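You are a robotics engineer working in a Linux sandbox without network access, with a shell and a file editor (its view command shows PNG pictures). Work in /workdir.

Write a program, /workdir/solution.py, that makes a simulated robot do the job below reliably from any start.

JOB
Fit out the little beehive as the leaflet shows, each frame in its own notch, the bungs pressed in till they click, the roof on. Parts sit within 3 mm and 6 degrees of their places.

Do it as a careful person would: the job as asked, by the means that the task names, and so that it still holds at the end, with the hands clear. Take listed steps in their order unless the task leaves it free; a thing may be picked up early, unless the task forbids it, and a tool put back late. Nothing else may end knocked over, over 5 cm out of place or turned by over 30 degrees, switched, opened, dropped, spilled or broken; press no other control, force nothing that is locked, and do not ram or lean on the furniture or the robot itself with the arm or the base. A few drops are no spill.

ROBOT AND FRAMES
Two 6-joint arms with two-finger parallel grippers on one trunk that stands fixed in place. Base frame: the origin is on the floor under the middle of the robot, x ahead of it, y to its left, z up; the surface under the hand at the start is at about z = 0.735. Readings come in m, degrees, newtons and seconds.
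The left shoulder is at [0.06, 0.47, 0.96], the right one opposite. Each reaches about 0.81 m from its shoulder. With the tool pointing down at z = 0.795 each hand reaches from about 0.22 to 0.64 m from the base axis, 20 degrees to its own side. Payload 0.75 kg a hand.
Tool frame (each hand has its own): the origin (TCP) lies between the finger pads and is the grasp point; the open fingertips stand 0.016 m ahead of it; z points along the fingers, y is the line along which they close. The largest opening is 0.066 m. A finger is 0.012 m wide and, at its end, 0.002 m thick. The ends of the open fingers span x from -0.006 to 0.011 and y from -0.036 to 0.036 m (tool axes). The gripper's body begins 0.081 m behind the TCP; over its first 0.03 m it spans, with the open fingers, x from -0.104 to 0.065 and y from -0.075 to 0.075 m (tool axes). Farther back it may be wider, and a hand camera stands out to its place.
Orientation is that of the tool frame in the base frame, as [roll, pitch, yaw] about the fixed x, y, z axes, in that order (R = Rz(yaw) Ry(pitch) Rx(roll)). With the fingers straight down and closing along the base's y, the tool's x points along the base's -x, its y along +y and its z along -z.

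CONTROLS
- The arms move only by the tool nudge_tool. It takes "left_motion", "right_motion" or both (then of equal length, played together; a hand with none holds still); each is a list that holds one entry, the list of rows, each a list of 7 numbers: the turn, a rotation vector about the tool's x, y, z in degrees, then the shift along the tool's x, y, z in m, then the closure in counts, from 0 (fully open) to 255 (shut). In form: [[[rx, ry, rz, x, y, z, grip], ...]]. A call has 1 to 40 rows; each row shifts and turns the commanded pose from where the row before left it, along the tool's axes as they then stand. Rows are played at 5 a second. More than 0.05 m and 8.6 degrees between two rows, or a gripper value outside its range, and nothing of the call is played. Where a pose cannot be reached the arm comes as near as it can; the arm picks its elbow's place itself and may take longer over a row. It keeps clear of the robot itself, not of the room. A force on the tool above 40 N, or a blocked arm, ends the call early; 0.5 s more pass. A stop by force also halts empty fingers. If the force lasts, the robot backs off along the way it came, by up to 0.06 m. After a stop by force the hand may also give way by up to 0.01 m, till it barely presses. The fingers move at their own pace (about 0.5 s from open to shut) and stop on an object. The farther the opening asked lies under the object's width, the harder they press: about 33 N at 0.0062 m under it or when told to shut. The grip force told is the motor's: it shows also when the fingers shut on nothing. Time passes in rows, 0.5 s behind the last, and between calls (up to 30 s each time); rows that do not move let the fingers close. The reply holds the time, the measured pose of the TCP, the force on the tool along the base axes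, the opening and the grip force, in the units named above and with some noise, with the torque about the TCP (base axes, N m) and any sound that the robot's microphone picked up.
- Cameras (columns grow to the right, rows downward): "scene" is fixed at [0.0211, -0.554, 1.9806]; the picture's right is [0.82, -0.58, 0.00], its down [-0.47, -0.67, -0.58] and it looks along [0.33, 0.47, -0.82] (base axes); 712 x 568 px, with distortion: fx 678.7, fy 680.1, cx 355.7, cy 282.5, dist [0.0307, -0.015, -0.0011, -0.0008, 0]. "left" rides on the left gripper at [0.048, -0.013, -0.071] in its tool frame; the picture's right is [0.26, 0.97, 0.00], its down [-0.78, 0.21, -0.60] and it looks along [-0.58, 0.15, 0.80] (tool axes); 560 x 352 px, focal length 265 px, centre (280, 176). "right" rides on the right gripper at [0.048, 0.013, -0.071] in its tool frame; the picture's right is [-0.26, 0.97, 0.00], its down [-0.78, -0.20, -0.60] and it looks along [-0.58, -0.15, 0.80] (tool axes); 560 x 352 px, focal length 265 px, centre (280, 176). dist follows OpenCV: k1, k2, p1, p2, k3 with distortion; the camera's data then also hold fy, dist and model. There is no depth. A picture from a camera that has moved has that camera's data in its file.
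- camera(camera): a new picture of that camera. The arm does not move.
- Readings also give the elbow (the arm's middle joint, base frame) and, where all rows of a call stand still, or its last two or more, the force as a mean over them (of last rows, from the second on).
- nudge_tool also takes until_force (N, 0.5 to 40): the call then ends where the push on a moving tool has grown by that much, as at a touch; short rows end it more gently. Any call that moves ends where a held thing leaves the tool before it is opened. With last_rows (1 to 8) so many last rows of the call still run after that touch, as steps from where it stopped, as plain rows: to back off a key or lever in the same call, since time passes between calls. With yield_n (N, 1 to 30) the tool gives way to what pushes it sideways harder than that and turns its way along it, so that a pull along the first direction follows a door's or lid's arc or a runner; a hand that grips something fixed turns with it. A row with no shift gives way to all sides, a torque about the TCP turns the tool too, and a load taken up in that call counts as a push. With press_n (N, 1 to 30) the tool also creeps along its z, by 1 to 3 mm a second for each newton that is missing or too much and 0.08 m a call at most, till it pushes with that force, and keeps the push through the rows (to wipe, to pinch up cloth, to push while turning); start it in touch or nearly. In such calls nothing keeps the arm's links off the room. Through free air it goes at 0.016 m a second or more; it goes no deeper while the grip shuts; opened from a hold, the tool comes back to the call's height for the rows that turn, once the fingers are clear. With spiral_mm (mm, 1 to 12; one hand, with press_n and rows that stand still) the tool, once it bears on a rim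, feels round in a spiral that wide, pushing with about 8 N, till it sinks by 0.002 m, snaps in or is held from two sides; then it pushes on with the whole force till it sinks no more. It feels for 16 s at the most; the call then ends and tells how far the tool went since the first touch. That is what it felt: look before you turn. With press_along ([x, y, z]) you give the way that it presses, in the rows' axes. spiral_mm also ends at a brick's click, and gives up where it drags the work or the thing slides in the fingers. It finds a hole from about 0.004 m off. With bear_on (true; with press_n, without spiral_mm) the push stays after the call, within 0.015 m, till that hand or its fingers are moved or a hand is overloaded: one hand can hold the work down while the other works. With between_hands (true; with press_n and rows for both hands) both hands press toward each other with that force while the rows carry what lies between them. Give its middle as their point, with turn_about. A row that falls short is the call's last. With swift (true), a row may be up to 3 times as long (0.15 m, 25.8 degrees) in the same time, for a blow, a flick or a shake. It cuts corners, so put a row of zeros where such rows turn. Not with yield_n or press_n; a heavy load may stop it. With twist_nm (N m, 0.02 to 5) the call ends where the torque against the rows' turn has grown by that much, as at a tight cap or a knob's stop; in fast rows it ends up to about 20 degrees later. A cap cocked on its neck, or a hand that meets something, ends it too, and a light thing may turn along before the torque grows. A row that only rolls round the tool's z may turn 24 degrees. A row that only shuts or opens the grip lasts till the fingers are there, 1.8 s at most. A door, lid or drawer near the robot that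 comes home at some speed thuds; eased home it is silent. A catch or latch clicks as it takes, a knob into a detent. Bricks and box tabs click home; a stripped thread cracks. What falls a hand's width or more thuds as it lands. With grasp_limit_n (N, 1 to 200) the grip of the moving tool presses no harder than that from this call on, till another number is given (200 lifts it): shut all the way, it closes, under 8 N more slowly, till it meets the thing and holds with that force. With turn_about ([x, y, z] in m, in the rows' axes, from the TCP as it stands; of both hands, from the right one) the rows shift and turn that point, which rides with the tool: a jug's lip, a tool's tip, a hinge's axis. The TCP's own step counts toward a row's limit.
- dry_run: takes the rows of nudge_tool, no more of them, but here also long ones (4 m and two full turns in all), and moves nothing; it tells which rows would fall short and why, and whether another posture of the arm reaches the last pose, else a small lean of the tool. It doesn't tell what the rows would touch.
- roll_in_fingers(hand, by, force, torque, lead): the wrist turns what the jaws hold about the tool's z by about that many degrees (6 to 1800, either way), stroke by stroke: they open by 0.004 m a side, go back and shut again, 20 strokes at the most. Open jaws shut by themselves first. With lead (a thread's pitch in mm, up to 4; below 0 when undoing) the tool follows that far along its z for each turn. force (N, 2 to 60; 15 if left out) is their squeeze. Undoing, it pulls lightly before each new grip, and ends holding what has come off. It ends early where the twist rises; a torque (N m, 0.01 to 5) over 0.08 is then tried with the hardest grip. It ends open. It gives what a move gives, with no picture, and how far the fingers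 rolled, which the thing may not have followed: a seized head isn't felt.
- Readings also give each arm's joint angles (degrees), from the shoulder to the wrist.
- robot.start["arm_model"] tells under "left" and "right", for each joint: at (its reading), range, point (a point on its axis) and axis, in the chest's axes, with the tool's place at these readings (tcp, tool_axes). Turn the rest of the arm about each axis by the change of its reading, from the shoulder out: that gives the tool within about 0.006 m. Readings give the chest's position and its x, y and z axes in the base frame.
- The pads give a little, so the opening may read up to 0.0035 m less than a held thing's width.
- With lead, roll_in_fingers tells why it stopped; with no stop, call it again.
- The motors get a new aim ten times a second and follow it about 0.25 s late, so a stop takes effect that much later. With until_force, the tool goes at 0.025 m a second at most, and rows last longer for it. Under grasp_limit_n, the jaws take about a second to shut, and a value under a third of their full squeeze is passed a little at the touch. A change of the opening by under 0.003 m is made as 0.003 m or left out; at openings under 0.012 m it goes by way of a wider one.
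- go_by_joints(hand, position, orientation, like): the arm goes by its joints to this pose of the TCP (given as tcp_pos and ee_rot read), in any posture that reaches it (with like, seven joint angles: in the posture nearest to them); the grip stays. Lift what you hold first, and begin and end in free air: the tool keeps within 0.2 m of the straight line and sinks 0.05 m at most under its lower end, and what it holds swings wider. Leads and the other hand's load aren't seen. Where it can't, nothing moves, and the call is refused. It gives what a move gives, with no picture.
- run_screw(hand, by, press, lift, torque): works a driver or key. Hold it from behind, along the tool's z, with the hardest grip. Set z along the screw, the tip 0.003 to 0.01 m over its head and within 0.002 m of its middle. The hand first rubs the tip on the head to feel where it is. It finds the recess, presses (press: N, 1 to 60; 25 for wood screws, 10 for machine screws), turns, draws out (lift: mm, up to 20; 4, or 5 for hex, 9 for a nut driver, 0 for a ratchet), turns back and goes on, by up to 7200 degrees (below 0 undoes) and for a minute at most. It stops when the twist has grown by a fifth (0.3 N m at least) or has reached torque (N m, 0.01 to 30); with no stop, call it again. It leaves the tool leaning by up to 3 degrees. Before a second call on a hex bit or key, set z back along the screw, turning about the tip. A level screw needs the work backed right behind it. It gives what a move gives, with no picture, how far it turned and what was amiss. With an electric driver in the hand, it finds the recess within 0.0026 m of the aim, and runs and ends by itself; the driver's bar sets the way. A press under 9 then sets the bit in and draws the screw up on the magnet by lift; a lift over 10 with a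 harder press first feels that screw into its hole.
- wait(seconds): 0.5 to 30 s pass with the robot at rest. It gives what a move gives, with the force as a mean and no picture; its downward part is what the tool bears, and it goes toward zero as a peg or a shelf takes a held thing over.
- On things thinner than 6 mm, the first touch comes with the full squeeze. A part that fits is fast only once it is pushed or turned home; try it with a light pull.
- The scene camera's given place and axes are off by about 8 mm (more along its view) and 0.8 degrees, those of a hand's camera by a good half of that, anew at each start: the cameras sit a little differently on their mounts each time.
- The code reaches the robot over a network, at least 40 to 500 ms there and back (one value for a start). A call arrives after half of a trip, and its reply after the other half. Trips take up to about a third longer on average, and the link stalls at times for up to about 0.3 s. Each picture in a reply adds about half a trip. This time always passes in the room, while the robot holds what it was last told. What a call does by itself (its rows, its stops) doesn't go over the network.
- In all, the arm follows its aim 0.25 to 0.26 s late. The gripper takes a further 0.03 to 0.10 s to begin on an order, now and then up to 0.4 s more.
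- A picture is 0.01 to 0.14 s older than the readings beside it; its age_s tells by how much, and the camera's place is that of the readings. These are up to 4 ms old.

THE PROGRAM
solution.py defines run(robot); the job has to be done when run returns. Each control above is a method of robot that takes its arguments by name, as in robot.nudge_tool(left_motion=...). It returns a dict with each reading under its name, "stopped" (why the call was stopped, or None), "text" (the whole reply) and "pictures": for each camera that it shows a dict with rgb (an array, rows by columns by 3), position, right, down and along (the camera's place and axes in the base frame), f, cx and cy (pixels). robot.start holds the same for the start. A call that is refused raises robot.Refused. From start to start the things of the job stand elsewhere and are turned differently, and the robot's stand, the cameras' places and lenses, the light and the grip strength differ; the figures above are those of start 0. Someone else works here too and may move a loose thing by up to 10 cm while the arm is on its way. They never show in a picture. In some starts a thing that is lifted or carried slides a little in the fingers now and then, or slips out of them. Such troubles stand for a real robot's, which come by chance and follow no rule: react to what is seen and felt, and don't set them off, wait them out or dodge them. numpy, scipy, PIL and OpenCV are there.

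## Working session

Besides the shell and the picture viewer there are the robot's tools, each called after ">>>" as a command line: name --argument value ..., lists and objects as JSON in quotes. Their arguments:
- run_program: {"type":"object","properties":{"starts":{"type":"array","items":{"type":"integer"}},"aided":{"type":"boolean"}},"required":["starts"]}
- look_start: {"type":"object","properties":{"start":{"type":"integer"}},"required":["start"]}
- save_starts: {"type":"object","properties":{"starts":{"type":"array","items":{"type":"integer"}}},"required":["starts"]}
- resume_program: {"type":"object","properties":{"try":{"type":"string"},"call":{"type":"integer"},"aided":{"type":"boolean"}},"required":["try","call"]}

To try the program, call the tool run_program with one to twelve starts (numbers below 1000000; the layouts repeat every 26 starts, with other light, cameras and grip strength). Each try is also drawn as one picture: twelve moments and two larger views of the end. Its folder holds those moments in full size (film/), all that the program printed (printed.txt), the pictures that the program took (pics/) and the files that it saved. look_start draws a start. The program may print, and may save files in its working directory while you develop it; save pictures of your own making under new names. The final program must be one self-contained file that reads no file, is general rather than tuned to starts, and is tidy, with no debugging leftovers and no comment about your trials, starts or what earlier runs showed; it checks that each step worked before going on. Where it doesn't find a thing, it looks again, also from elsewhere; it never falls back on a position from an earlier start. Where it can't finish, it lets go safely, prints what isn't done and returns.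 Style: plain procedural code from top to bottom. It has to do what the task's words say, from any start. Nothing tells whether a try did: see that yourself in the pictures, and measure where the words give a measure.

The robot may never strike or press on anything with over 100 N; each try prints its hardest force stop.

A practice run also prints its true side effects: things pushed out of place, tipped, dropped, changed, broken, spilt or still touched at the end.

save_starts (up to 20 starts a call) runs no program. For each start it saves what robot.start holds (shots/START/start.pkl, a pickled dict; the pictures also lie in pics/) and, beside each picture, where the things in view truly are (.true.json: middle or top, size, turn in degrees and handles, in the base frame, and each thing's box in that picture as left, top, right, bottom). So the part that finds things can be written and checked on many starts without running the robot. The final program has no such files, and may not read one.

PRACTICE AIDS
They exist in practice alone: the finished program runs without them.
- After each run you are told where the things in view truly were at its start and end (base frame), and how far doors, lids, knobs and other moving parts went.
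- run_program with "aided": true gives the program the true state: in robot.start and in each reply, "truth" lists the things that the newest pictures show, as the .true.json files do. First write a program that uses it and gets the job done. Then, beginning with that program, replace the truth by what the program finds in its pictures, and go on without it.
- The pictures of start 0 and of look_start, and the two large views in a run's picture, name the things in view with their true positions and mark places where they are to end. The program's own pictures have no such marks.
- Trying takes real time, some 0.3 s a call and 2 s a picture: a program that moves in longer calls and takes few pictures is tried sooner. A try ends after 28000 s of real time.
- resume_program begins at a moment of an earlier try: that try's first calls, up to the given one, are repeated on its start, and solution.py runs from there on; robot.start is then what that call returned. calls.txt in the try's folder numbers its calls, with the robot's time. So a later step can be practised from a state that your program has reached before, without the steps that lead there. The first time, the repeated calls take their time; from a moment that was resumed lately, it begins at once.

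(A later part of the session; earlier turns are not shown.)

```bash
cd /workdir; cat src/a_geo.py src/b_models.py
```

```text
"""Fits out the little beehive with two arms, guided by the cameras.

Every thing of the kit is a set of convex solids whose edges are fitted to the pictures. The hive
serves to calibrate both arms; then each part is found, gripped, measured in the fingers, put in
its place and checked there. Lengths are in m, those of the solids in mm, angles in degrees.
"""
import cv2
import numpy as np
from scipy.spatial import ConvexHull
from scipy.spatial.transform import Rotation

random = np.random.default_rng(1)
X, Y, Z = np.eye(3)


# ---------------------------------------------------------------- poses

def turn(axis, degrees):
    """Rotation matrices about axis 0, 1 or 2."""
    angle = np.radians(degrees)
    i, j = (axis + 1) % 3, (axis + 2) % 3
    R = np.zeros(np.shape(angle) + (3, 3))
    R[..., axis, axis] = 1
    R[..., i, i] = R[..., j, j] = np.cos(angle)
    R[..., j, i], R[..., i, j] = np.sin(angle), -np.sin(angle)
    return R


def pose(R=np.eye(3), p=(0, 0, 0)):
    T = np.zeros(np.broadcast_shapes(R.shape[:-2], np.shape(p)[:-1]) + (4, 4))
    T[..., :3, :3], T[..., :3, 3], T[..., 3, 3] = R, p, 1
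    return T


def shift(p):
    return pose(p=p)


def inverse(T):
    R = np.swapaxes(T[..., :3, :3], -1, -2)
    return pose(R, -(R @ T[..., :3, 3:])[..., 0])


def apply(T, points):
    return np.asarray(points) @ np.swapaxes(T[..., :3, :3], -1, -2) + T[..., None, :3, 3]


def as_pose(step):
    """The pose of a step: a shift and a rotation vector in radians."""
    return pose(Rotation.from_rotvec(step[..., 3:]).as_matrix(), step[..., :3])


def as_step(T):
    return np.concatenate([T[..., :3, 3], Rotation.from_matrix(T[..., :3, :3]).as_rotvec()], -1)


def adjoint(T):
    """Carries a small step in the frame T over into the frame that T is given in."""
    R = T[:3, :3]
    return np.block([[R, np.cross(T[:3, 3], R.T).T], [0 * R, R]])


def spread(mm, degrees):
    """Standard deviations of a step."""
    return np.r_[np.broadcast_to(mm, 3) / 1000, np.radians(np.broadcast_to(degrees, 3))]


def covariance(mm, degrees, frame=np.eye(4)):
    """Covariance of a step whose deviations are given in another frame."""
    root = adjoint(frame) * spread(mm, degrees)
    return root @ root.T


def between(start, end, count):
    """Poses along the straight way from start to end, the start left out."""
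    return start @ as_pose(np.linspace(0, 1, count + 1)[1:, None] * as_step(inverse(start) @ end))


def apart(A, B):
    """Distance and angle between two poses."""
    step = as_step(inverse(A) @ B)
    return np.linalg.norm(step[..., :3], axis=-1), np.degrees(np.linalg.norm(step[..., 3:], axis=-1))


# ---------------------------------------------------------------- shapes of the kit

def box(x0, x1, y0, y1, z0, z1):
    return np.array([[x, y, z] for x in (x0, x1) for y in (y0, y1) for z in (z0, z1)], float)


def bevelled(x0, x1, y0, y1, z0, z1, by):
    return np.vstack([box(x0, x1, y0, y1, z0, z1 - by), box(x0 + by, x1 - by, y0 + by, y1 - by, z0, z1)])


def rounded(x0, x1, y0, y1, z0, z1, by):
    return np.vstack([box(x0, x1, y0 + by, y1 - by, z0 + by, z1 - by), box(x0 + by, x1 - by, y0, y1, z0 + by, z1 - by),
                      box(x0 + by, x1 - by, y0 + by, y1 - by, z0, z1)])


def ring(x, y, z, radius, count=24):
    angle = np.arange(count) * 2 * np.pi / count
    return np.c_[x + radius * np.cos(angle), y + radius * np.sin(angle), np.full(count, z)]


def turned(x, y, profile, count=24):
    return np.vstack([ring(x, y, z, radius, count) for z, radius in profile])


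def mirrored(axis, *solids):
    flip = 1 - 2 * np.eye(3)[axis]
    return list(solids) + [(stuff, corners * flip) for stuff, corners in solids]


NOTCHES = [(97, 19.1), (63, 19.1), (29, 19.1), (-5, 19.1), (-39, 19.1), (-66, 11.1), (-95, 15.1)]


def hive_solids():
    """The hive: x leads from its entrance to its back, z up from its feet."""
    solids = [('teal', box(-66, 66, -127, 127, 13.6, 23.4)), ('teal', rounded(-85, -60, -40.2, 40.2, 12, 21.8, 2)),
              ('black', box(-66.3, -66, -20, 20, 21.8, 33.8))]
    solids += mirrored(0, ('teal', box(59.9, 66, -114.9, 114.9, 23.4, 116.1)),
                       ('wood', box(49.8, 59.9, -114.9, 114.9, 23.4, 98.9)))
    solids += mirrored(1, ('teal', box(-66, 66, 114.9, 127, 23.4, 116.1)),
                       ('metal', box(-81.6, -66, 25.8, 31, 21.8, 39.8)),
                       ('metal', box(-81.6, -79.1, 18, 25.8, 21.8, 39.8)),
                       ('wood', rounded(-124.2, -60, 19.9, 36.2, 2, 11.8, 2)),
                       ('peg', turned(-101, 28, [(11.8, 2.9), (23.8, 2.9), (24.9, 2)], 12)),
                       *mirrored(0, ('wood', box(48, 62.5, 100.5, 116.8, 0, 13.6))))
    edges = [114.9] + [y + side * width / 2 for y, width in NOTCHES for side in (1, -1)] + [-114.9]
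    for high, low in zip(edges[::2], edges[1::2]):
        crest = box(49.8, 59.9, low + (low > -114), high - (high < 114), 115, 117)
        solids += mirrored(0, ('wood', np.vstack([box(49.8, 59.9, low, high, 98.9, 115), crest])))
    return solids


def frame_solids(comb):
    return [('bar', box(-59, 59, -9, 9, 71, 82)), ('comb', box(-39, 39, -comb, comb, 7, 71)),
            ('wood', box(-39, 39, -8, 8, 0, 7))] + mirrored(0, ('wood', box(39, 45.5, -8, 8, 0, 71)))


def holder_solids(x, y, height):
    return (mirrored(1, ('holder', box(-x, x, y - 3.3, y, 0, height)))
            + mirrored(0, ('holder', box(x - 3.3, x, 3.3 - y, y - 3.3, 0, height))))


def finger_solids(width):
    """The fingers in the tool's frame: a wedge, a bulge and a base each."""
    wedge = np.array([[8, 0.36, 16.2], [-1.55, 0.1, 15.6], [8, 1.85, 16.2], [-1.55, 1.6, 15.6],
                      [21, 7, -47], [-27.5, 7.2, -57], [21, 28.8, -47], [-27.5, 33, -57]])
    bulge = turned(14.5, -51.4, [(7.8, 12.9), (25, 12.9)], 16)[:, [0, 2, 1]]
    aside = Y * width * 500
    return mirrored(1, ('wedge', wedge + aside), ('bulge', bulge + aside), ('base', box(-25, 24, 8, 25, -68, -54) + aside))


SOLIDS = {
    'hive': hive_solids(),
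    'block': [('red', box(-6, 6, -25, 25, 8, 30)), ('red', bevelled(-6, 6, -13, 13, 30, 44, 1))]
    + mirrored(1, ('red', box(-6, 6, 6, 25, 0, 8))),
    'landing': [('yellow', box(-19.5, 19.5, -40, 40, 0, 7.6)), ('yellow', bevelled(-19.5, -9.5, -18, 18, 7.6, 19.6, 1))],
    'honey': frame_solids(8),
    'brood': frame_solids(8),
    'foundation': frame_solids(1.5),
    'excluder': [('metal', box(-59, 59, -5, 5, 76.5, 87)), ('metal', box(-42.3, 42.3, -3, 3, 0, 8))]
    + mirrored(0, ('metal', box(42.3, 48.2, -3, 3, 0, 76.5))),
    'feeder': [('green', box(-59, 59, -7, 7, 73.3, 84))] + mirrored(1, ('green', box(-46.8, 46.8, 13.8, 17, 0, 72.2)))
    + mirrored(0, ('green', box(43.6, 46.8, -13.8, 13.8, 0, 72.2))),
    'crown': [('wood', box(-66, 66, -127, 127, 5, 10.6)), ('wood', box(-57.6, 57.6, -7, 7, 10.6, 27.8))]
    + mirrored(0, ('wood', box(57.6, 66, -127, 127, 10.6, 30))) + mirrored(1, ('wood', box(-57.6, 57.6, 118.4, 127, 10.6, 30))),
    'bung': [('black', turned(0, 0, [(7, 13), (8, 14), (21, 14), (22, 13)])), ('black', turned(0, 0, [(0, 8.5), (7, 8.5)]))],
    'roof': [('teal', box(-76, 76, -137, 137, 0, 42)), ('teal', bevelled(-8, 8, -45, 45, 42, 59, 2))],
    'frame holder': holder_solids(50, 12.8, 12),
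    'excluder holder': holder_solids(51.6, 6.6, 10),
    'board': [('grey', box(-175, 155, -440, 440, -9, 0))],
}
HOLES = {'landing': [ring(4, y, 7.6, 3.55, 16) for y in (-28, 28)], 'crown': [ring(0, y, 10.6, 9) for y in (-69.6, 69.6)]}


def build_model(solids, holes=(), gap=2.0):
    """Points along those edges of the solids that can show, and the solids' bounding planes."""
    planes, edges = [], [(a, b, Z, Z, -1) for hole in holes for a, b in zip(hole, np.roll(hole, 1, 0))]
    for number, (_, corners) in enumerate(solids):
        hull = ConvexHull(corners)
        faces = hull.equations
        planes.append(faces[np.unique(faces.round(4) + 0.0, axis=0, return_index=True)[1]])
        for face, neighbours in enumerate(hull.neighbors):
            for corner, other in enumerate(neighbours):
                if other > face and faces[face, :3] @ faces[other, :3] < 0.9999:
                    ends = corners[np.delete(hull.simplices[face], corner)]
                    edges.append((*ends, faces[face, :3], faces[other, :3], number))
    start, end, first, second, solid = map(np.array, zip(*edges))
    length = np.linalg.norm(end - start, axis=1)
    count = np.maximum(1, np.round(length / gap)).astype(int)
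    edge = np.repeat(np.arange(len(edges)), count)
    points = start[edge] + (end - start)[edge] * np.concatenate([(np.arange(n) + 0.5) / n for n in count])[:, None]
    first, second, solid = first[edge], second[edge], solid[edge]
    most = max(map(len, planes))
    planes = np.array([np.resize(faces, (most, 4)) for faces in planes])

    # An edge is gone where a solid of the same stuff continues one of its faces, or where it is buried.
    ways = np.array([first - second, second - first, first + second])
    inside = np.array([(planes[..., :3] @ (points + 0.2 * way).T + planes[..., 3:]).max(1) < 0 for way in ways])
    inside &= np.arange(len(solids))[:, None] != solid
    beside = np.where(inside.any(1), inside.argmax(1), -1)
    filled = (beside >= 0).sum(0)
    stuff = np.array([name for name, _ in solids] + ['hole'])
    keep = (solid < 0) | (filled % 2 == 0) | ((filled == 1) & (stuff[beside[:2].max(0)] != stuff[solid]))
    outward = ways[np.where(beside[2] < 0, 2, np.where(beside[0] < 0, 0, 1)), np.arange(len(points))]
    samples = dict(points=points / 1000, along=((end - start) / count[:, None])[edge] / 1000, outward=outward / 4000,
                   first=first, second=second, stuff=stuff[solid], convex=(filled == 0) & (solid >= 0),
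                   smooth=(solid >= 0) & ((first * second).sum(1) > 0.85))
    return dict({key: value[keep] for key, value in samples.items()}, planes=planes * [1, 1, 1, 0.001],
                boxes=np.array([[corners.min(0), corners.max(0)] for _, corners in solids]) / 1000)


MODELS = {kind: build_model(solids, HOLES.get(kind, ())) for kind, solids in SOLIDS.items()}
```

```bash
cd /workdir; cat src/c_vision.py src/d_arm.py
```

```text
# ---------------------------------------------------------------- fitting shapes to pictures

def project(picture, points):
    """Pixels of points that are given in the camera's frame."""
    depth = np.maximum(points[..., 2], 1e-3)
    x, y = points[..., 0] / depth, points[..., 1] / depth
    if picture.get('dist') is not None:
        k1, k2, p1, p2 = picture['dist'][:4]
        r = np.minimum(x * x + y * y, 1)
        radial = 1 + k1 * r + k2 * r * r
        x, y = x * radial + 2 * p1 * x * y + p2 * (r + 2 * x * x), y * radial + p1 * (r + 2 * y * y) + 2 * p2 * x * y
    return np.stack([picture['f'] * x + picture['cx'], (picture.get('fy') or picture['f']) * y + picture['cy']], -1) - 0.5


def pixel_values(image, pixels, outside):
    column, row = np.moveaxis(np.round(pixels).astype(int), -1, 0)
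    height, width = image.shape[:2]
    values = image[np.clip(row, 0, height - 1), np.clip(column, 0, width - 1)]
    values[(column < 2) | (column > width - 3) | (row < 2) | (row > height - 3)] = outside
    return values


def develop(shot):
    """A picture of the robot with what the fitting needs; 'view' takes points into the camera's frame."""
    axes = Rotation.from_matrix(np.array([shot['right'], shot['down'], shot['along']], float).T).as_matrix()
    return dict(shot, view=inverse(pose(axes, shot['position'])), hidden=np.zeros(shot['rgb'].shape[:2], bool),
                log=cv2.GaussianBlur(np.log(shot['rgb'].astype(np.float32) + 30), (0, 0), 0.7), screens=[])


def hide_fingers(picture, tool_in_camera, width):
    mask = np.zeros(picture['hidden'].shape, np.uint8)
    for _, corners in finger_solids(width):
        outline = np.clip(project(picture, apply(tool_in_camera, corners / 1000)), -9000, 9000)
        cv2.fillConvexPoly(mask, cv2.convexHull(outline.round().astype(np.int32)), 1)
    picture['hidden'] = cv2.dilate(mask, np.ones((5, 5), np.uint8)) > 0


def screened(model, eye, points):
    """Which lines of sight from eye to the points pass through the model's solids."""
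    planes = model['planes'].astype(np.float32)
    height = (planes[..., :3] @ eye.astype(np.float32) + planes[..., 3])[..., None]
    rise = planes[..., :3] @ (points - eye).T.astype(np.float32)
    crossing = -height / np.where(rise == 0, np.float32(1e-12), rise)
    return (np.where(rise < 0, crossing, 0).max(1) < np.where(rise >= 0, crossing, 1).min(1)).any(0)


def shown(picture, model, T, screens=(), in_view=True):
    """Edge points of the model at the pose T that the camera can see, about three pixels apart."""
    local = picture['view'] @ T
    eye = inverse(local)[:3, 3]
    points = apply(local, model['points'])
    pixels = project(picture, points)
    first, second = (((eye - model['points']) * model[face]).sum(1) > 0 for face in ('first', 'second'))
    good = (points[:, 2] > 0.015) & (~model['smooth'] | (first != second)) & (first | second | ~model['convex'])
    if in_view:
        good &= ~pixel_values(picture['hidden'], pixels, True)
    index = np.flatnonzero(good)
    size = np.linalg.norm(project(picture, points[index] + model['along'][index] @ local[:3, :3].T) - pixels[index], axis=1)
    index = index[np.diff(np.floor(np.cumsum(np.minimum(size / 3, 1))), prepend=0) > 0]
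    for other, place in [(model, T), *screens]:
        to_other = inverse(place) @ T
        index = index[~screened(other, apply(to_other, [eye])[0], apply(to_other, model['points'][index] + model['outward'][index]))]
    return index


def edge_offsets(picture, model, T, index, reach):
    """For each edge point: pixels to the nearest edge of the picture, its strength, and how a step of T moves the point."""
    local = picture['view'] @ T
    points = apply(local, model['points'][index])
    pixels = project(picture, points)
    tangent = project(picture, points + 0.1 * model['along'][index] @ local[:3, :3].T) - pixels
    tangent /= np.linalg.norm(tangent, axis=1, keepdims=True) + 1e-12
    normal = np.c_[-tangent[:, 1], tangent[:, 0]]
    slope = np.c_[normal, -(normal * points[:, :2]).sum(1) / points[:, 2]] * (picture['f'] / points[:, 2:]) @ local[:3, :3]
    ticks = np.arange(-reach - 1, reach + 1.01, 0.5)
    line = pixels[:, None] + ticks[:, None] * normal[:, None]
    profile = sum(cv2.remap(picture['log'], (line + side * tangent[:, None]).astype(np.float32), None, cv2.INTER_LINEAR,
                            borderMode=cv2.BORDER_REPLICATE) for side in (-1.2, 0, 1.2))
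    contrast = np.linalg.norm(profile[:, 2:] - profile[:, :-2], axis=2) / 3
    before, here, after, ticks = contrast[:, :-2], contrast[:, 1:-1], contrast[:, 2:], ticks[2:-2]
    peak = (here >= before) & (here > after) & (here > 0.03) & ~pixel_values(picture['hidden'], line[:, 2:-2], True)
    merit = peak * np.sqrt(np.minimum(here, 0.6)) * np.exp(-0.5 * (ticks / (0.6 * reach)) ** 2)
    best = np.arange(len(index)), merit.argmax(1)
    found = merit[best] > 0
    offset = ticks[best[1]] + 0.25 * (before - after)[best] / np.minimum((before - 2 * here + after)[best], -1e-6)
    return found * offset, found * np.minimum(here[best] / 0.15, 1), np.c_[slope, np.cross(model['points'][index], slope)]


def refine(views, T, expected, doubt, reaches=(8, 5, 3, 2, 2)):
    """Fits a pose to the edges in views (picture, model, screens), given what was expected and with what covariance."""
    prior = np.linalg.inv(doubt)
    for number, reach in enumerate(reaches):
        if number % 2 == 0:
            indices = [shown(picture, model, T, screens) for picture, model, screens in views]
        found = [edge_offsets(picture, model, T, index, reach) for (picture, model, _), index in zip(views, indices) if len(index)]
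        if not found:
            return dict(pose=expected, doubt=doubt, score=0.0, count=0, strain=0.0)
        offset, strength, jacobian = map(np.concatenate, zip(*found))
        away, step = as_step(inverse(expected) @ T), np.zeros(6)
        for scale in (0.5, 0.5, 0.3, 0.3):
            weight = strength / (1 + ((offset - jacobian @ step) / (scale * reach)) ** 2) ** 2 * 2 / reach ** 2
            information = jacobian.T * weight @ jacobian + prior
            step = np.linalg.solve(information, jacobian.T * weight @ offset - prior @ away)
        T = T @ as_pose(step)
    score = np.mean(strength * np.exp(-0.5 * ((offset - jacobian @ step) / 0.8) ** 2))
    return dict(pose=T, doubt=np.linalg.inv(information), score=score, count=len(offset), strain=(away + step) @ prior @ (away + step))


def edge_maps(picture, blur):
    """How near each pixel lies to an edge, for each of twelve directions."""
    if ('edges', blur) not in picture:
        across, down = cv2.Sobel(picture['log'], -1, 1, 0) / 8, cv2.Sobel(picture['log'], -1, 0, 1) / 8
        a, b, c = (across * across).sum(2), (down * down).sum(2), (across * down).sum(2)
        strength, angle = np.clip((np.sqrt(a + b) - 0.02) / 0.1, 0, 1) * ~picture['hidden'], np.arctan2(2 * c, a - b)
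        disc = cv2.getStructuringElement(cv2.MORPH_ELLIPSE, (2 * blur + 1, 2 * blur + 1))
        maps = [cv2.GaussianBlur(strength * np.maximum(np.cos(angle - k * np.float32(np.pi / 6)), 0) ** 6, (0, 0), 0.8) for k in range(12)]
        maps = np.dstack([cv2.GaussianBlur(cv2.dilate(one, disc), (0, 0), 0.6 * blur) for one in maps])
        maps[picture['hidden']] = maps[:2] = maps[-2:] = maps[:, :2] = maps[:, -2:] = 0.2
        picture['edges', blur] = maps
    return picture['edges', blur]


def rough_scores(picture, model, poses, index, blur):
    """How well these edge points lie on the picture's edges, for many poses."""
    maps, scores = edge_maps(picture, blur), []
    index = index[::len(index) // 90 + 1]
    for first in range(0, len(poses), 4000):
        local = (picture['view'] @ poses[first:first + 4000]).astype(np.float32)
        pixels = project(picture, apply(local, model['points'][index].astype(np.float32)))
        tangent = project(picture, apply(local, (model['points'] + model['along'])[index].astype(np.float32))) - pixels
        direction = np.round(np.arctan2(tangent[..., 0], -tangent[..., 1]) * (12 / np.pi)).astype(int) % 12
        column, row = (np.clip(pixels[..., k] + 0.5, 0, maps.shape[1 - k] - 1).astype(int) for k in (0, 1))
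        scores.append(maps[row, column, direction].sum(1) / max(len(index), 1))
    return np.concatenate(scores)


def search(views, expected, doubt, tries=3000, keep=5):
    """Like refine, but it first tries many poses that the covariance allows."""
    poses = expected @ as_pose(random.normal(size=(tries, 6)) @ np.linalg.cholesky(doubt).T)
    scores = sum(rough_scores(picture, model, poses, shown(picture, model, expected, screens), 4) for picture, model, screens in views)
    starts = [expected, *poses[np.argsort(-scores)[:keep]]]
    return max((refine(views, start, expected, doubt, (10, 8, 5, 3, 2, 2)) for start in starts),
               key=lambda fit: (fit['score'] - 0.3) * fit['count'] - fit['strain'] / 2)


# ---------------------------------------------------------------- the arms

HANDS = ('left', 'right')
OTHER = {'left': 'right', 'right': 'left'}
SIDE = {'left': -1, 'right': 1}
UPPER_ARM, FOREARM, TOOL = np.array([0.06, 0, 0.2999]), 0.3, 0.19973
STRAIGHT = np.degrees(np.arctan2(UPPER_ARM[0], UPPER_ARM[2]))
LOWEST, HIGHEST = np.array([-175, -104, 15, -175, 8, -175]), np.array([175, 70, 178, 175, 126, 175])
OPEN = 0.066
arms = {}


def shoulder(hand):
    return np.array([0.06, -0.47 * SIDE[hand], 0.96])


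def linkage(hand, q):
    """Elbow, wrist and tool pose that an arm without faults has at the joint angles q."""
    q = np.moveaxis(q, -1, 0)
    upper = turn(2, SIDE[hand] * q[0]) @ turn(1, q[1])
    lower = upper @ turn(1, q[2])
    elbow = shoulder(hand) + upper @ UPPER_ARM
    wrist = elbow + FOREARM * lower[..., 2]
    R = lower @ turn(2, SIDE[hand] * q[3]) @ turn(1, q[4]) @ turn(2, SIDE[hand] * q[5])
    return elbow, wrist, pose(R, wrist + TOOL * R[..., 2])


def tool_pose(hand, q=None):
    """Where the tool truly is when the joints read q, or as they read now."""
    arm = arms[hand]
    return arm['base'] @ linkage(hand, (arm['q'] if q is None else q) + arm['offsets'])[2] @ arm['flange']


def joints_for(hand, T):
    """Joint readings that bring the tool truly to the poses T; a straight elbow means out of reach."""
    arm = arms[hand]
    T = inverse(arm['base']) @ T @ inverse(arm['flange'])
    x, y, z = np.moveaxis(T[..., :3, 3] - TOOL * T[..., :3, 2] - shoulder(hand), -1, 0)
    upper, square = np.linalg.norm(UPPER_ARM), x * x + y * y + z * z
    bend = np.arccos(np.clip((square - upper ** 2 - FOREARM ** 2) / (2 * upper * FOREARM), -1, 1))
    lift = np.arctan2(np.hypot(x, y), z) - np.arctan2(FOREARM * np.sin(bend), upper + FOREARM * np.cos(bend))
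    waist = np.arctan2(y, x)
    M = np.swapaxes(turn(2, np.degrees(waist)) @ turn(1, np.degrees(lift + bend)), -1, -2) @ T[..., :3, :3]
    q = np.degrees(np.stack([waist, lift, bend, np.arctan2(M[..., 1, 2], M[..., 0, 2]), np.arccos(np.clip(M[..., 2, 2], -1, 1)),
                             np.arctan2(M[..., 2, 1], -M[..., 2, 0])], -1))
    return q * [SIDE[hand], 1, 1, SIDE[hand], 1, SIDE[hand]] + [0, -STRAIGHT, STRAIGHT, 0, 0, 0] - arm['offsets']


def joint_room(q):
    """Degrees left to the nearest limit of a joint."""
    return np.minimum(q - LOWEST, HIGHEST - q).min(-1)


def derivative(function, values, size=0.01):
    """Steps in its own frame that the pose function(values) makes for a change of each value."""
    back = inverse(function(values))
    return np.array([as_step(back @ function(values + size * unit)) for unit in np.eye(len(values))]).T / size


def note_pose(hand, read):
    """Sharpens the coarse joint readings with the finer reading of the tool's pose."""
    arm, noise = arms[hand], spread(0.1, 0.05)
    jacobian = derivative(lambda q: linkage(hand, q)[2], arm['q']) / noise[:, None]
    miss = as_step(inverse(linkage(hand, arm['q'])[2]) @ read) / noise
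    arm['q'] = arm['q'] + np.linalg.solve(jacobian.T @ jacobian + np.eye(6) / 0.06 ** 2, jacobian.T @ miss)


def read_pose(hand, reply):
    return pose(Rotation.from_euler('xyz', reply[hand + '_ee_rot'], degrees=True).as_matrix(), reply[hand + '_tcp_pos'])


def note_readings(reply):
    for hand, arm in arms.items():
        arm['q'], arm['width'] = np.delete(reply[hand + '_joint angles'], 2), reply[hand + '_grip_width']
        note_pose(hand, read_pose(hand, reply))
    return reply


def lag(hand, q, way):
    """How far the soft joints rest from their command after moving this way (1, -1, or 0 for the middle)."""
    T = linkage(hand, q)[2]
    lever = np.hypot(*(T[:3, 3] - 0.12 * T[:3, 2] - shoulder(hand))[:2])
    forward = np.array([-0.1, 1.3 * lever - 0.45, -0.2, -0.15, -0.05, -0.15])
    backward = np.array([0.1, 5.4 * lever - 0.05, 0.75, 0.15, 0.35, 0.15])
    return (forward + backward + way * (forward - backward)) / 2


def grip_counts(width):
    return int(round(255 * (1 - np.clip(width / OPEN, 0, 1))))


def send(robot, hand, commands, **options):
    """Leads the arm's command through these joint angles, a row each, or more where a row would be too long."""
    arm, rows, reached = arms[hand], [], []
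    for command in commands:
        start = reached[-1] if reached else arm['command']
        length, angle = apart(linkage(hand, start)[2], linkage(hand, command)[2])
        count = int(max(length / 0.04, angle / 7, np.abs(command - start).max() / 9)) + 1
        way = np.linspace(start, command, count + 1)
        poses = linkage(hand, way)[2]
        steps = as_step(inverse(poses[:-1]) @ poses[1:])
        rows += np.c_[np.degrees(steps[:, 3:]), steps[:, :3], np.full(count, grip_counts(arm['grip']))].tolist()
        reached += list(way[1:])
    arm['sounds'] = ''
    for first in range(0, len(rows), 40):
        reply = note_readings(robot.nudge_tool(**{hand + '_motion': [rows[first:first + 40]]}, **options))
        arm['command'] = reached[:first + 40][-1]
        arm['sounds'] += str(reply.get('sounds') or reply['text'])
        if reply['stopped']:
            arm['command'] = arm['q'] - lag(hand, arm['q'], 0)
            return False
    return True


def follow(robot, hand, path, touching=False):
    """Moves the joints along a path, taking up their play wherever one of them turns back."""
    arm = arms[hand]
    before = last = arm['q']
    behind, way, commands = before - arm['command'], np.zeros(6), []
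    for q in path:
        way = np.where(np.abs(q - last) > 0.02, np.sign(q - last), way)
        needed = np.where(way != 0, lag(hand, q, way), behind)
        if np.abs(needed - behind).max() > 0.6:
            commands.append(last - behind - 0.9 * (needed - behind))
        commands.append(q - needed)
        last, behind = q, needed
    done = send(robot, hand, commands)
    if done and not touching:
        behind = arm['q'] - arm['command']
        possible = np.clip(behind, lag(hand, arm['q'], 1), lag(hand, arm['q'], -1))
        moved = (way != 0) & (np.ptp(np.vstack([before, path[:-1], arm['q']]), axis=0) > 0.1)
        arm['command'] = arm['command'] + 0.8 * (behind - np.where(moved, lag(hand, arm['q'], way), possible))
    return done


def eased(start, end, hand):
    """Joint angles from start to end, slow at both ends."""
    length, angle = apart(tool_pose(hand, start), tool_pose(hand, end))
    count = int(max(length / 0.028, angle / 5, np.abs(end - start).max() / 5.5)) + 2
    return start + (end - start) * (1 - np.cos(np.linspace(0, np.pi, count + 1)[1:, None])) / 2


def slide(robot, hand, target, pace=0.008, touching=False):
    """Moves the tool straight to a pose near by."""
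    start = tool_pose(hand)
    length, angle = apart(start, target)
    path = joints_for(hand, between(start, target, int(max(length / pace, angle / 3)) + 1))
    return follow(robot, hand, np.clip(path, LOWEST, HIGHEST), touching)


def set_grip(robot, hand, width, **options):
    arms[hand]['grip'] = width
    return send(robot, hand, [arms[hand]['command']], **options)


def start_arms(robot):
    for hand in HANDS:
        camera = inverse(develop(robot.start['pictures'][hand])['view'] @ read_pose(hand, robot.start))
        arms[hand] = dict(base=np.eye(4), offsets=np.zeros(6), flange=np.eye(4), given_camera=camera, camera=camera,
                          grip=OPEN, held=None)
    note_readings(robot.start)
    for hand, arm in arms.items():
        arm['command'] = arm['q'] - lag(hand, arm['q'], 0)
```

```bash
cd /workdir; cat dbg.py; echo -----; cat head3.py; echo -----; cat truth.py; echo -----; sed -n '/def calib/,$p' models.py; echo ----; cat solution.py | tail -60; cat zoom.py show.py mont.py
```

```text
-----
import numpy as np
from scipy.spatial.transform import Rotation as Ro
def Rz(a):
    c,s=np.cos(np.radians(a)),np.sin(np.radians(a)); return np.array([[c,-s,0],[s,c,0],[0,0,1.]])
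def Ry(a):
    c,s=np.cos(np.radians(a)),np.sin(np.radians(a)); return np.array([[c,0,s],[0,1.,0],[-s,0,c]])
def Rx(a):
    c,s=np.cos(np.radians(a)),np.sin(np.radians(a)); return np.array([[1.,0,0],[0,c,-s],[0,s,c]])
DOWN=np.diag([-1.,1,-1])
def rpy(R): return Ro.from_matrix(R).as_euler('xyz',degrees=True).tolist()
def from_rpy(e): return Ro.from_euler('xyz',e,degrees=True).as_matrix()
SH={'left':np.array([0.06,0.47,0.96]),'right':np.array([0.06,-0.47,0.96])}
SG={'left':-1,'right':1}
LO=np.array([-175,-104,2,-175,-105,-175.]); HI=np.array([175,70,178,175,126,175.])
def fk(h,q):
    q=list(q)
    if len(q)==7: del q[2]
    s=SG[h]; A=Rz(s*q[0])@Ry(q[1]); e=SH[h]+A@[0.06,0,0.2999]
    B=A@Ry(q[2]); w=e+B@[0,0,0.3]
    R=B@Rz(s*q[3])@Ry(q[4])@Rz(s*q[5])
    return w+R@[0,0,0.19973],R
def ik(h,p,R,flip=False):
    s=SG[h]; w=np.array(p)-0.19973*R[:,2]-SH[h]
    a=np.degrees(np.arctan2(w[1],w[0])); r=np.hypot(w[0],w[1]); d=np.linalg.norm(w)
    l1,l2=0.30584,0.3
    if d>l1+l2: return None
    g=np.degrees(np.arccos((d*d-l1*l1-l2*l2)/(2*l1*l2)))
    b=np.degrees(np.arccos((d*d+l1*l1-l2*l2)/(2*l1*d)))
    q2=np.degrees(np.arctan2(r,w[2]))-b-11.31; q4=g+11.31
    M=(Rz(a)@Ry(q2+q4)).T@R
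    q6=np.degrees(np.arccos(np.clip(M[2,2],-1,1))); q5=np.degrees(np.arctan2(M[1,2],M[0,2])); q7=np.degrees(np.arctan2(M[2,1],-M[2,0]))
    if flip: q6=-q6; q5=(q5+360)%360-180; q7=(q7+360)%360-180
    return np.array([s*a,q2,q4,s*q5,q6,s*q7])
def ok(q,m=0): return q is not None and (q>=LO+m).all() and (q<=HI-m).all()
CAMP={'left':np.array([0.048,-0.013,-0.071]),'right':np.array([0.048,0.013,-0.071])}
import pickle, time
CAMR={'left':np.array([[0.2561,0.9666,0.0],[-0.7752,0.2056,-0.5973],[-0.5775,0.1528,0.802]]).T,'right':np.array([[-0.2561,0.9666,0.0],[-0.7752,-0.2056,-0.5973],[-0.5775,-0.1528,0.802]]).T}
def look_pose(h,cam,tgt,px=(280,95),roll=None):
    cam=np.array(cam,float); d=np.array(tgt)-cam; d/=np.linalg.norm(d)
    u=CAMR[h]@np.array([(px[0]-280)/265,(px[1]-176)/265,1]); u/=np.linalg.norm(u)
    R0=Ro.align_vectors([d],[u])[0].as_matrix()
    best=None
    for a in range(-180,180,5):
        R=Ro.from_rotvec(d*np.radians(a)).as_matrix()@R0
        p=cam-R@CAMP[h]; q=ik(h,p,R)
        if ok(q,2) and q[2]>20 and q[4]>12:
            c=R[0,0]+R[2,0]*0.5 if roll is None else -R[:,0]@roll
            if best is None or c<best[0]: best=(c,p,R,q)
    return best
LOG=[]
def go(robot,h,p,R,pic=True):
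    try:
        q=ik(h,p,R); like=list(map(float,np.insert(q,2,0)))
        r=robot.go_by_joints(hand=h,position=list(map(float,p)),orientation=rpy(R),like=like)
        0 and print('go',h,np.round(p,3),np.round(rpy(R),1),'->',r[h+'_tcp_pos'],r[h+'_ee_rot'],r[h+'_joint angles'],np.round(q,1),r['t'],r['stopped'])
        if pic:
            r=robot.wait(seconds=0.5)
            c=robot.camera(camera=h); r.update(c); LOG.append(r)
            print('   then',r[h+'_tcp_pos'],r[h+'_ee_rot'])
    except robot.Refused as e: print('refused',e)
def look(robot,h,cam,tgt,**k):
    b=look_pose(h,cam,tgt,**k)
    if b is None: print('no pose',h,cam,tgt); return
    go(robot,h,b[1],b[2])
def rows_for(h,q0,qs,grip=0):
    p0,R0=fk(h,q0); rows=[]
    for q in qs:
        p,R=fk(h,q); rows.append([*Ro.from_matrix(R0.T@R).as_rotvec(degrees=True).tolist(),*(R0.T@(p-p0)).tolist(),grip]); p0,R0=p,R
    return rows
CMD={}; GRIP={'left':0,'right':0}
def sag(h,q,dq):
    p,R=fk(h,q); L=np.hypot(*(p-0.12*R[:,2]-SH[h])[:2])
    hi=np.array([0.1,5.4*L-0.05,0.75,0.15,0.35,0.15]); lo=np.array([-0.1,1.3*L-0.45,-0.2,-0.15,-0.05,-0.15])
    return np.where(dq>0,lo,hi)
def jmove(robot,h,q1):
    q0=CMD[h]; q1=q1-sag(h,q1,q1-q0)
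    n=int(np.ceil(max(abs(q1-q0).max()/5,abs(q1-q0)[:3].sum()/3.5,abs(q1-q0).sum()/8,2)))
    rows=rows_for(h,q0,np.linspace(q0,q1,n+1)[1:],GRIP[h])
    for i in range(0,n,40):
        r=robot.nudge_tool(**{h+'_motion':[rows[i:i+40]]})
        if r['stopped'] or 'short' in r['text']: print(r['stopped'],[l for l in r['text'].split('\n') if 'short' in l])
    CMD[h]=q1; return r
def high(h,q):
    q=q.copy()
    while fk(h,q)[0][2]<1.0: q[1]-=1
    return q
def home(robot,h):
    p=np.array([0.38,-SG[h]*0.35,1.05]); go(robot,h,p,DOWN,False); CMD[h]=ik(h,p,DOWN)
def snap(robot,h,tag):
    r=robot.wait(seconds=0.5); r.update(robot.camera(camera=h)); r['tag']=tag; r['h']=h; LOG.append(r)
GP=np.array([[x,y,z] for x in (-0.104,0,0.065) for y in (-0.075,0,0.075) for z in (-0.081,-0.11)]+[[0,y,0.016] for y in (-0.036,0.036)]+[[x,y,-0.06] for x in (-0.02,0.02) for y in (-0.06,0.06)]+[[0.06,0,-0.055]])
def floor(P,hy):
    z=np.full(len(P),0.78); x,y=P[:,0],P[:,1]-hy
    z[(x>0.46)&(x<0.65)&(abs(y)<0.155)]=0.87
    z[(x>0.55)&(x<0.72)&(y>0.15)&(y<0.43)]=0.835
    z[(x>0.37)&(x<0.54)&(y<-0.15)&(y>-0.3)]=0.84
    z[(x>0.52)&(x<0.72)&(y<-0.15)&(y>-0.46)&(z<0.81)]=0.81
    z[(x>0.70)&(abs(y)<0.25)]=1.05
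    return z
def views(robot,h,tag,T,specs,hy=0.015):
    for az,el,d,*px in specs:
        T=np.array(T); best=None
        u0=np.array([np.cos(np.radians(az))*np.cos(np.radians(el)),np.sin(np.radians(az))*np.cos(np.radians(el)),np.sin(np.radians(el))])
        for dd in (d,d+0.02,d+0.04,d+0.06):
            cam=T+dd*u0; px_=px or (285,90)
            u=CAMR[h]@np.array([(px_[0]-280)/265,(px_[1]-176)/265,1]); u/=np.linalg.norm(u)
            R0=Ro.align_vectors([-u0],[u])[0].as_matrix()
            for a in range(-180,180,10):
                R=Ro.from_rotvec(u0*np.radians(a)).as_matrix()@R0; p=cam-R@CAMP[h]; q=ik(h,p,R)
                if not(ok(q,5) and q[2]>22 and q[4]>18 and abs(q[3])<130): continue
                P=p+GP@R.T
                if (P[:,2]<floor(P,hy)+0.005).any(): continue
                c=abs(q[5])+abs(q[3])
                if best is None or c<best[0]: best=(c,q)
            if best: break
        if not best: print('none',tag,az,el,d); continue
        if robot is None: continue
        q=best[1]
        jmove(robot,h,high(h,CMD[h])); jmove(robot,h,high(h,q)); jmove(robot,h,q); snap(robot,h,f'{tag} {az} {el}')
-----
import json,glob,pickle,numpy as np
def things(s):
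    out=[]
    for c in ['scene','left','right']:
        for t in json.load(open(f'/workdir/shots/{s}/pics/000_{c}.true.json'))['things']:
            if not any(o['name']==t['name'] and o['centre']==t['centre'] for o in out): out.append(t)
    return out
if __name__=='__main__':
  for s in range(26):
    T=things(s); h=[t for t in T if t['name']=='mating hive box'][0]
    st=pickle.load(open(f'shots/{s}/start.pkl','rb'))
    print(s,'hive',h['centre'],h['yaw'],h['size'],'cam',st['pictures']['scene']['position'],len(T))
    if s<6:
      for t in sorted(T,key=lambda t:t['name']):
        print('   ',t['name'],np.round(np.array(t['centre'])-h['centre'],3),t['size'],t['yaw'],t['tilt'],t['foot_top_z'])
-----
def calib(rs,h):
    fn=lambda p,w:(finger_solids(w),[])
    views=[dict(pic=prepare(dict(r['pictures'][h])),k=0,arg=r[h+'_grip_width']*1000) for r in rs]; r=rs[0]
    T0=inv(cam_pose(r['pictures'][h]))@pose(from_rpy(r[h+'_ee_rot']),r[h+'_tcp_pos'])
    Ts=steps(rng.normal(size=(5000,6))*[.0035,.0035,.004,.005,.005,.005])@T0; sc=0
    for v in views:
        M=build(*fn(0,v['arg']),gap=0.5); i=visible(v['pic'],M,T0); i=i[silh(M,i,T0)][::3]; sc=sc+edge_scores(v['pic'],M,Ts,i,4)
    best=[]
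    for j in np.argsort(-sc)[:4]:
        q={0:dict(T=Ts[j],T0=T0,info=cam_info(T0,0.0035,0.3))}
        bundle(fn,{},[],views,q,reaches=(8,5,3,2,2),sel=lambda M,i,v:silh(M,i,q[0]['T']),gap=0.5,verbose=False); best.append((np.mean([v['score'] for v in views]),j,q[0]['T']))
    b=max(best); print('calib',h,round(b[0],2),unstep(b[2]@inv(T0))*1000); return b[2]
----
    p=np.array([0.38,-SG[h]*0.35,1.05]); go(robot,h,p,DOWN,False); CMD[h]=ik(h,p,DOWN)
def snap(robot,h,tag):
    r=robot.wait(seconds=0.5); r.update(robot.camera(camera=h)); r['tag']=tag; r['h']=h; LOG.append(r)
GP=np.array([[x,y,z] for x in (-0.104,0,0.065) for y in (-0.075,0,0.075) for z in (-0.081,-0.11)]+[[0,y,0.016] for y in (-0.036,0.036)]+[[x,y,-0.06] for x in (-0.02,0.02) for y in (-0.06,0.06)]+[[0.06,0,-0.055]])
def floor(P,hy):
    z=np.full(len(P),0.78); x,y=P[:,0],P[:,1]-hy
    z[(x>0.46)&(x<0.65)&(abs(y)<0.155)]=0.87
    z[(x>0.55)&(x<0.72)&(y>0.15)&(y<0.43)]=0.835
    z[(x>0.37)&(x<0.54)&(y<-0.15)&(y>-0.3)]=0.84
    z[(x>0.52)&(x<0.72)&(y<-0.15)&(y>-0.46)&(z<0.81)]=0.81
    z[(x>0.70)&(abs(y)<0.25)]=1.05
    return z
def views(robot,h,tag,T,specs,hy=0.015):
    for az,el,d,*px in specs:
        T=np.array(T); best=None
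        u0=np.array([np.cos(np.radians(az))*np.cos(np.radians(el)),np.sin(np.radians(az))*np.cos(np.radians(el)),np.sin(np.radians(el))])
        for dd in (d,d+0.02,d+0.04,d+0.06):
            cam=T+dd*u0; px_=px or (285,90)
            u=CAMR[h]@np.array([(px_[0]-280)/265,(px_[1]-176)/265,1]); u/=np.linalg.norm(u)
            R0=Ro.align_vectors([-u0],[u])[0].as_matrix()
            for a in range(-180,180,10):
                R=Ro.from_rotvec(u0*np.radians(a)).as_matrix()@R0; p=cam-R@CAMP[h]; q=ik(h,p,R)
                if not(ok(q,5) and q[2]>22 and q[4]>18 and abs(q[3])<130): continue
                P=p+GP@R.T
                if (P[:,2]<floor(P,hy)+0.005).any(): continue
                c=abs(q[5])+abs(q[3])
                if best is None or c<best[0]: best=(c,q)
            if best: break
        if not best: print('none',tag,az,el,d); continue
        if robot is None: continue
        q=best[1]
        jmove(robot,h,high(h,CMD[h])); jmove(robot,h,high(h,q)); jmove(robot,h,q); snap(robot,h,f'{tag} {az} {el}')

def clear(h,q):
    p,R=fk(h,q); P=p+GP@R.T
    return (P[:,2]>floor(P,0.015)+0.035).all() and p[2]>0.9
def run(robot):
    rng=np.random.default_rng(5)
    hv=[t for t in robot.start['truth'] if t['name']=='mating hive box'][0]; T=np.array(hv['centre'])+[0.02,0,0.02]
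    for h in SH:
        p=np.array([0.3,-SG[h]*0.5,1.05]); go(robot,h,p,DOWN,False); CMD[h]=ik(h,p,DOWN)
    for g in (170,90,0):
        robot.nudge_tool(right_motion=[[[0,0,0,0,0,0,g]]],left_motion=[[[0,0,0,0,0,0,g]]]); snap(robot,'right',f'grip {g}'); snap(robot,'left',f'grip {g}')
    for h in SH:
        q00=CMD[h].copy(); n=0; first=None
        while n<40:
            az=180-SG[h]*-rng.uniform(-10,90); el=rng.uniform(15,85); d=rng.uniform(0.22,0.4)
            u0=np.array([np.cos(np.radians(az))*np.cos(np.radians(el)),np.sin(np.radians(az))*np.cos(np.radians(el)),np.sin(np.radians(el))])
            u=CAMR[h]@np.array([rng.uniform(-.1,.1),rng.uniform(-.45,-.3),1]); u/=np.linalg.norm(u)
            R=Ro.from_rotvec(u0*rng.uniform(-3.14,3.14)).as_matrix()@Ro.align_vectors([-u0],[u])[0].as_matrix(); q=ik(h,T+d*u0-R@CAMP[h],R)
            if not(ok(q,8) and q[2]>22 and q[4]>18 and abs(q[3])<110): continue
            if not all(clear(h,x) for x in np.linspace(CMD[h],q,15)): continue
            jmove(robot,h,q); snap(robot,h,'rand'); n+=1
            if n>=25 and first is None and d<0.3 and el>45:
                first=q
                for j in range(6):
                    for s in (1,-1):
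                        e=np.zeros(6); e[j]=s*(2 if j<3 else 5); jmove(robot,h,q+e); jmove(robot,h,q); snap(robot,h,f'back {j} {s}')
        jmove(robot,h,high(h,CMD[h])); jmove(robot,h,q00)
    pickle.dump((LOG,robot.start),open('log.pkl','wb'))
import pickle,sys,cv2,numpy as np
from mont import mont
def zoom(pic,x0,y0,w,h,sc,flip=True,g=0.75):
    im=pic['rgb'][...,::-1]
    if flip: im=im[::-1,::-1]
    return cv2.resize((255*(im[y0:y0+h,x0:x0+w]/255.)**g).astype(np.uint8),None,fx=sc,fy=sc,interpolation=cv2.INTER_CUBIC)
if __name__=='__main__':
    L=pickle.load(open(sys.argv[1],'rb')); w,h,sc,cols=map(int,sys.argv[2:6]); ims=[]
    for a in sys.argv[6:]:
        i,x,y=map(int,a.split(',')); im=zoom(L[i]['pictures'][L[i]['h']],x,y,w,h,sc); cv2.putText(im,a,(3,14),0,0.5,(0,255,255),1); ims.append(im)
    mont(ims,'v/a.png',cols,1)
import pickle,sys,cv2,numpy as np
from mont import mont
L=pickle.load(open(sys.argv[1],'rb')); keys=sys.argv[4:]
ims=[]
for i,r in enumerate(L):
    if any(r['tag'].startswith(k) for k in keys):
        im=r['pictures'][r['h']]['rgb'][...,::-1].copy()
        if r['h']!='scene': im=im[::-1,::-1].copy()
        cv2.putText(im,f"{i} {r['tag']}",(3,14),0,0.5,(0,255,255),1); ims.append(im)
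mont(ims,'v/a.png',int(sys.argv[2]),float(sys.argv[3]))
import sys,cv2,numpy as np
def mont(files,out,cols=2,scale=1.0):
    ims=[cv2.imread(f) if isinstance(f,str) else f for f in files]
    ims=[cv2.resize(i,None,fx=scale,fy=scale,interpolation=cv2.INTER_CUBIC if scale>1 else cv2.INTER_AREA) for i in ims]
    h=max(i.shape[0] for i in ims); w=max(i.shape[1] for i in ims)
    rows=(len(ims)+cols-1)//cols
    M=np.zeros((rows*h,cols*w,3),np.uint8)
    for k,i in enumerate(ims):
        M[k//cols*h:k//cols*h+i.shape[0],k%cols*w:k%cols*w+i.shape[1]]=i
        if isinstance(files[k],str): cv2.putText(M,files[k][-34:],(k%cols*w+4,k//cols*h+14),0,0.45,(0,255,255),1)
    cv2.imwrite(out,M)
if __name__=='__main__':
    mont(sys.argv[4:],sys.argv[1],int(sys.argv[2]),float(sys.argv[3]))
```

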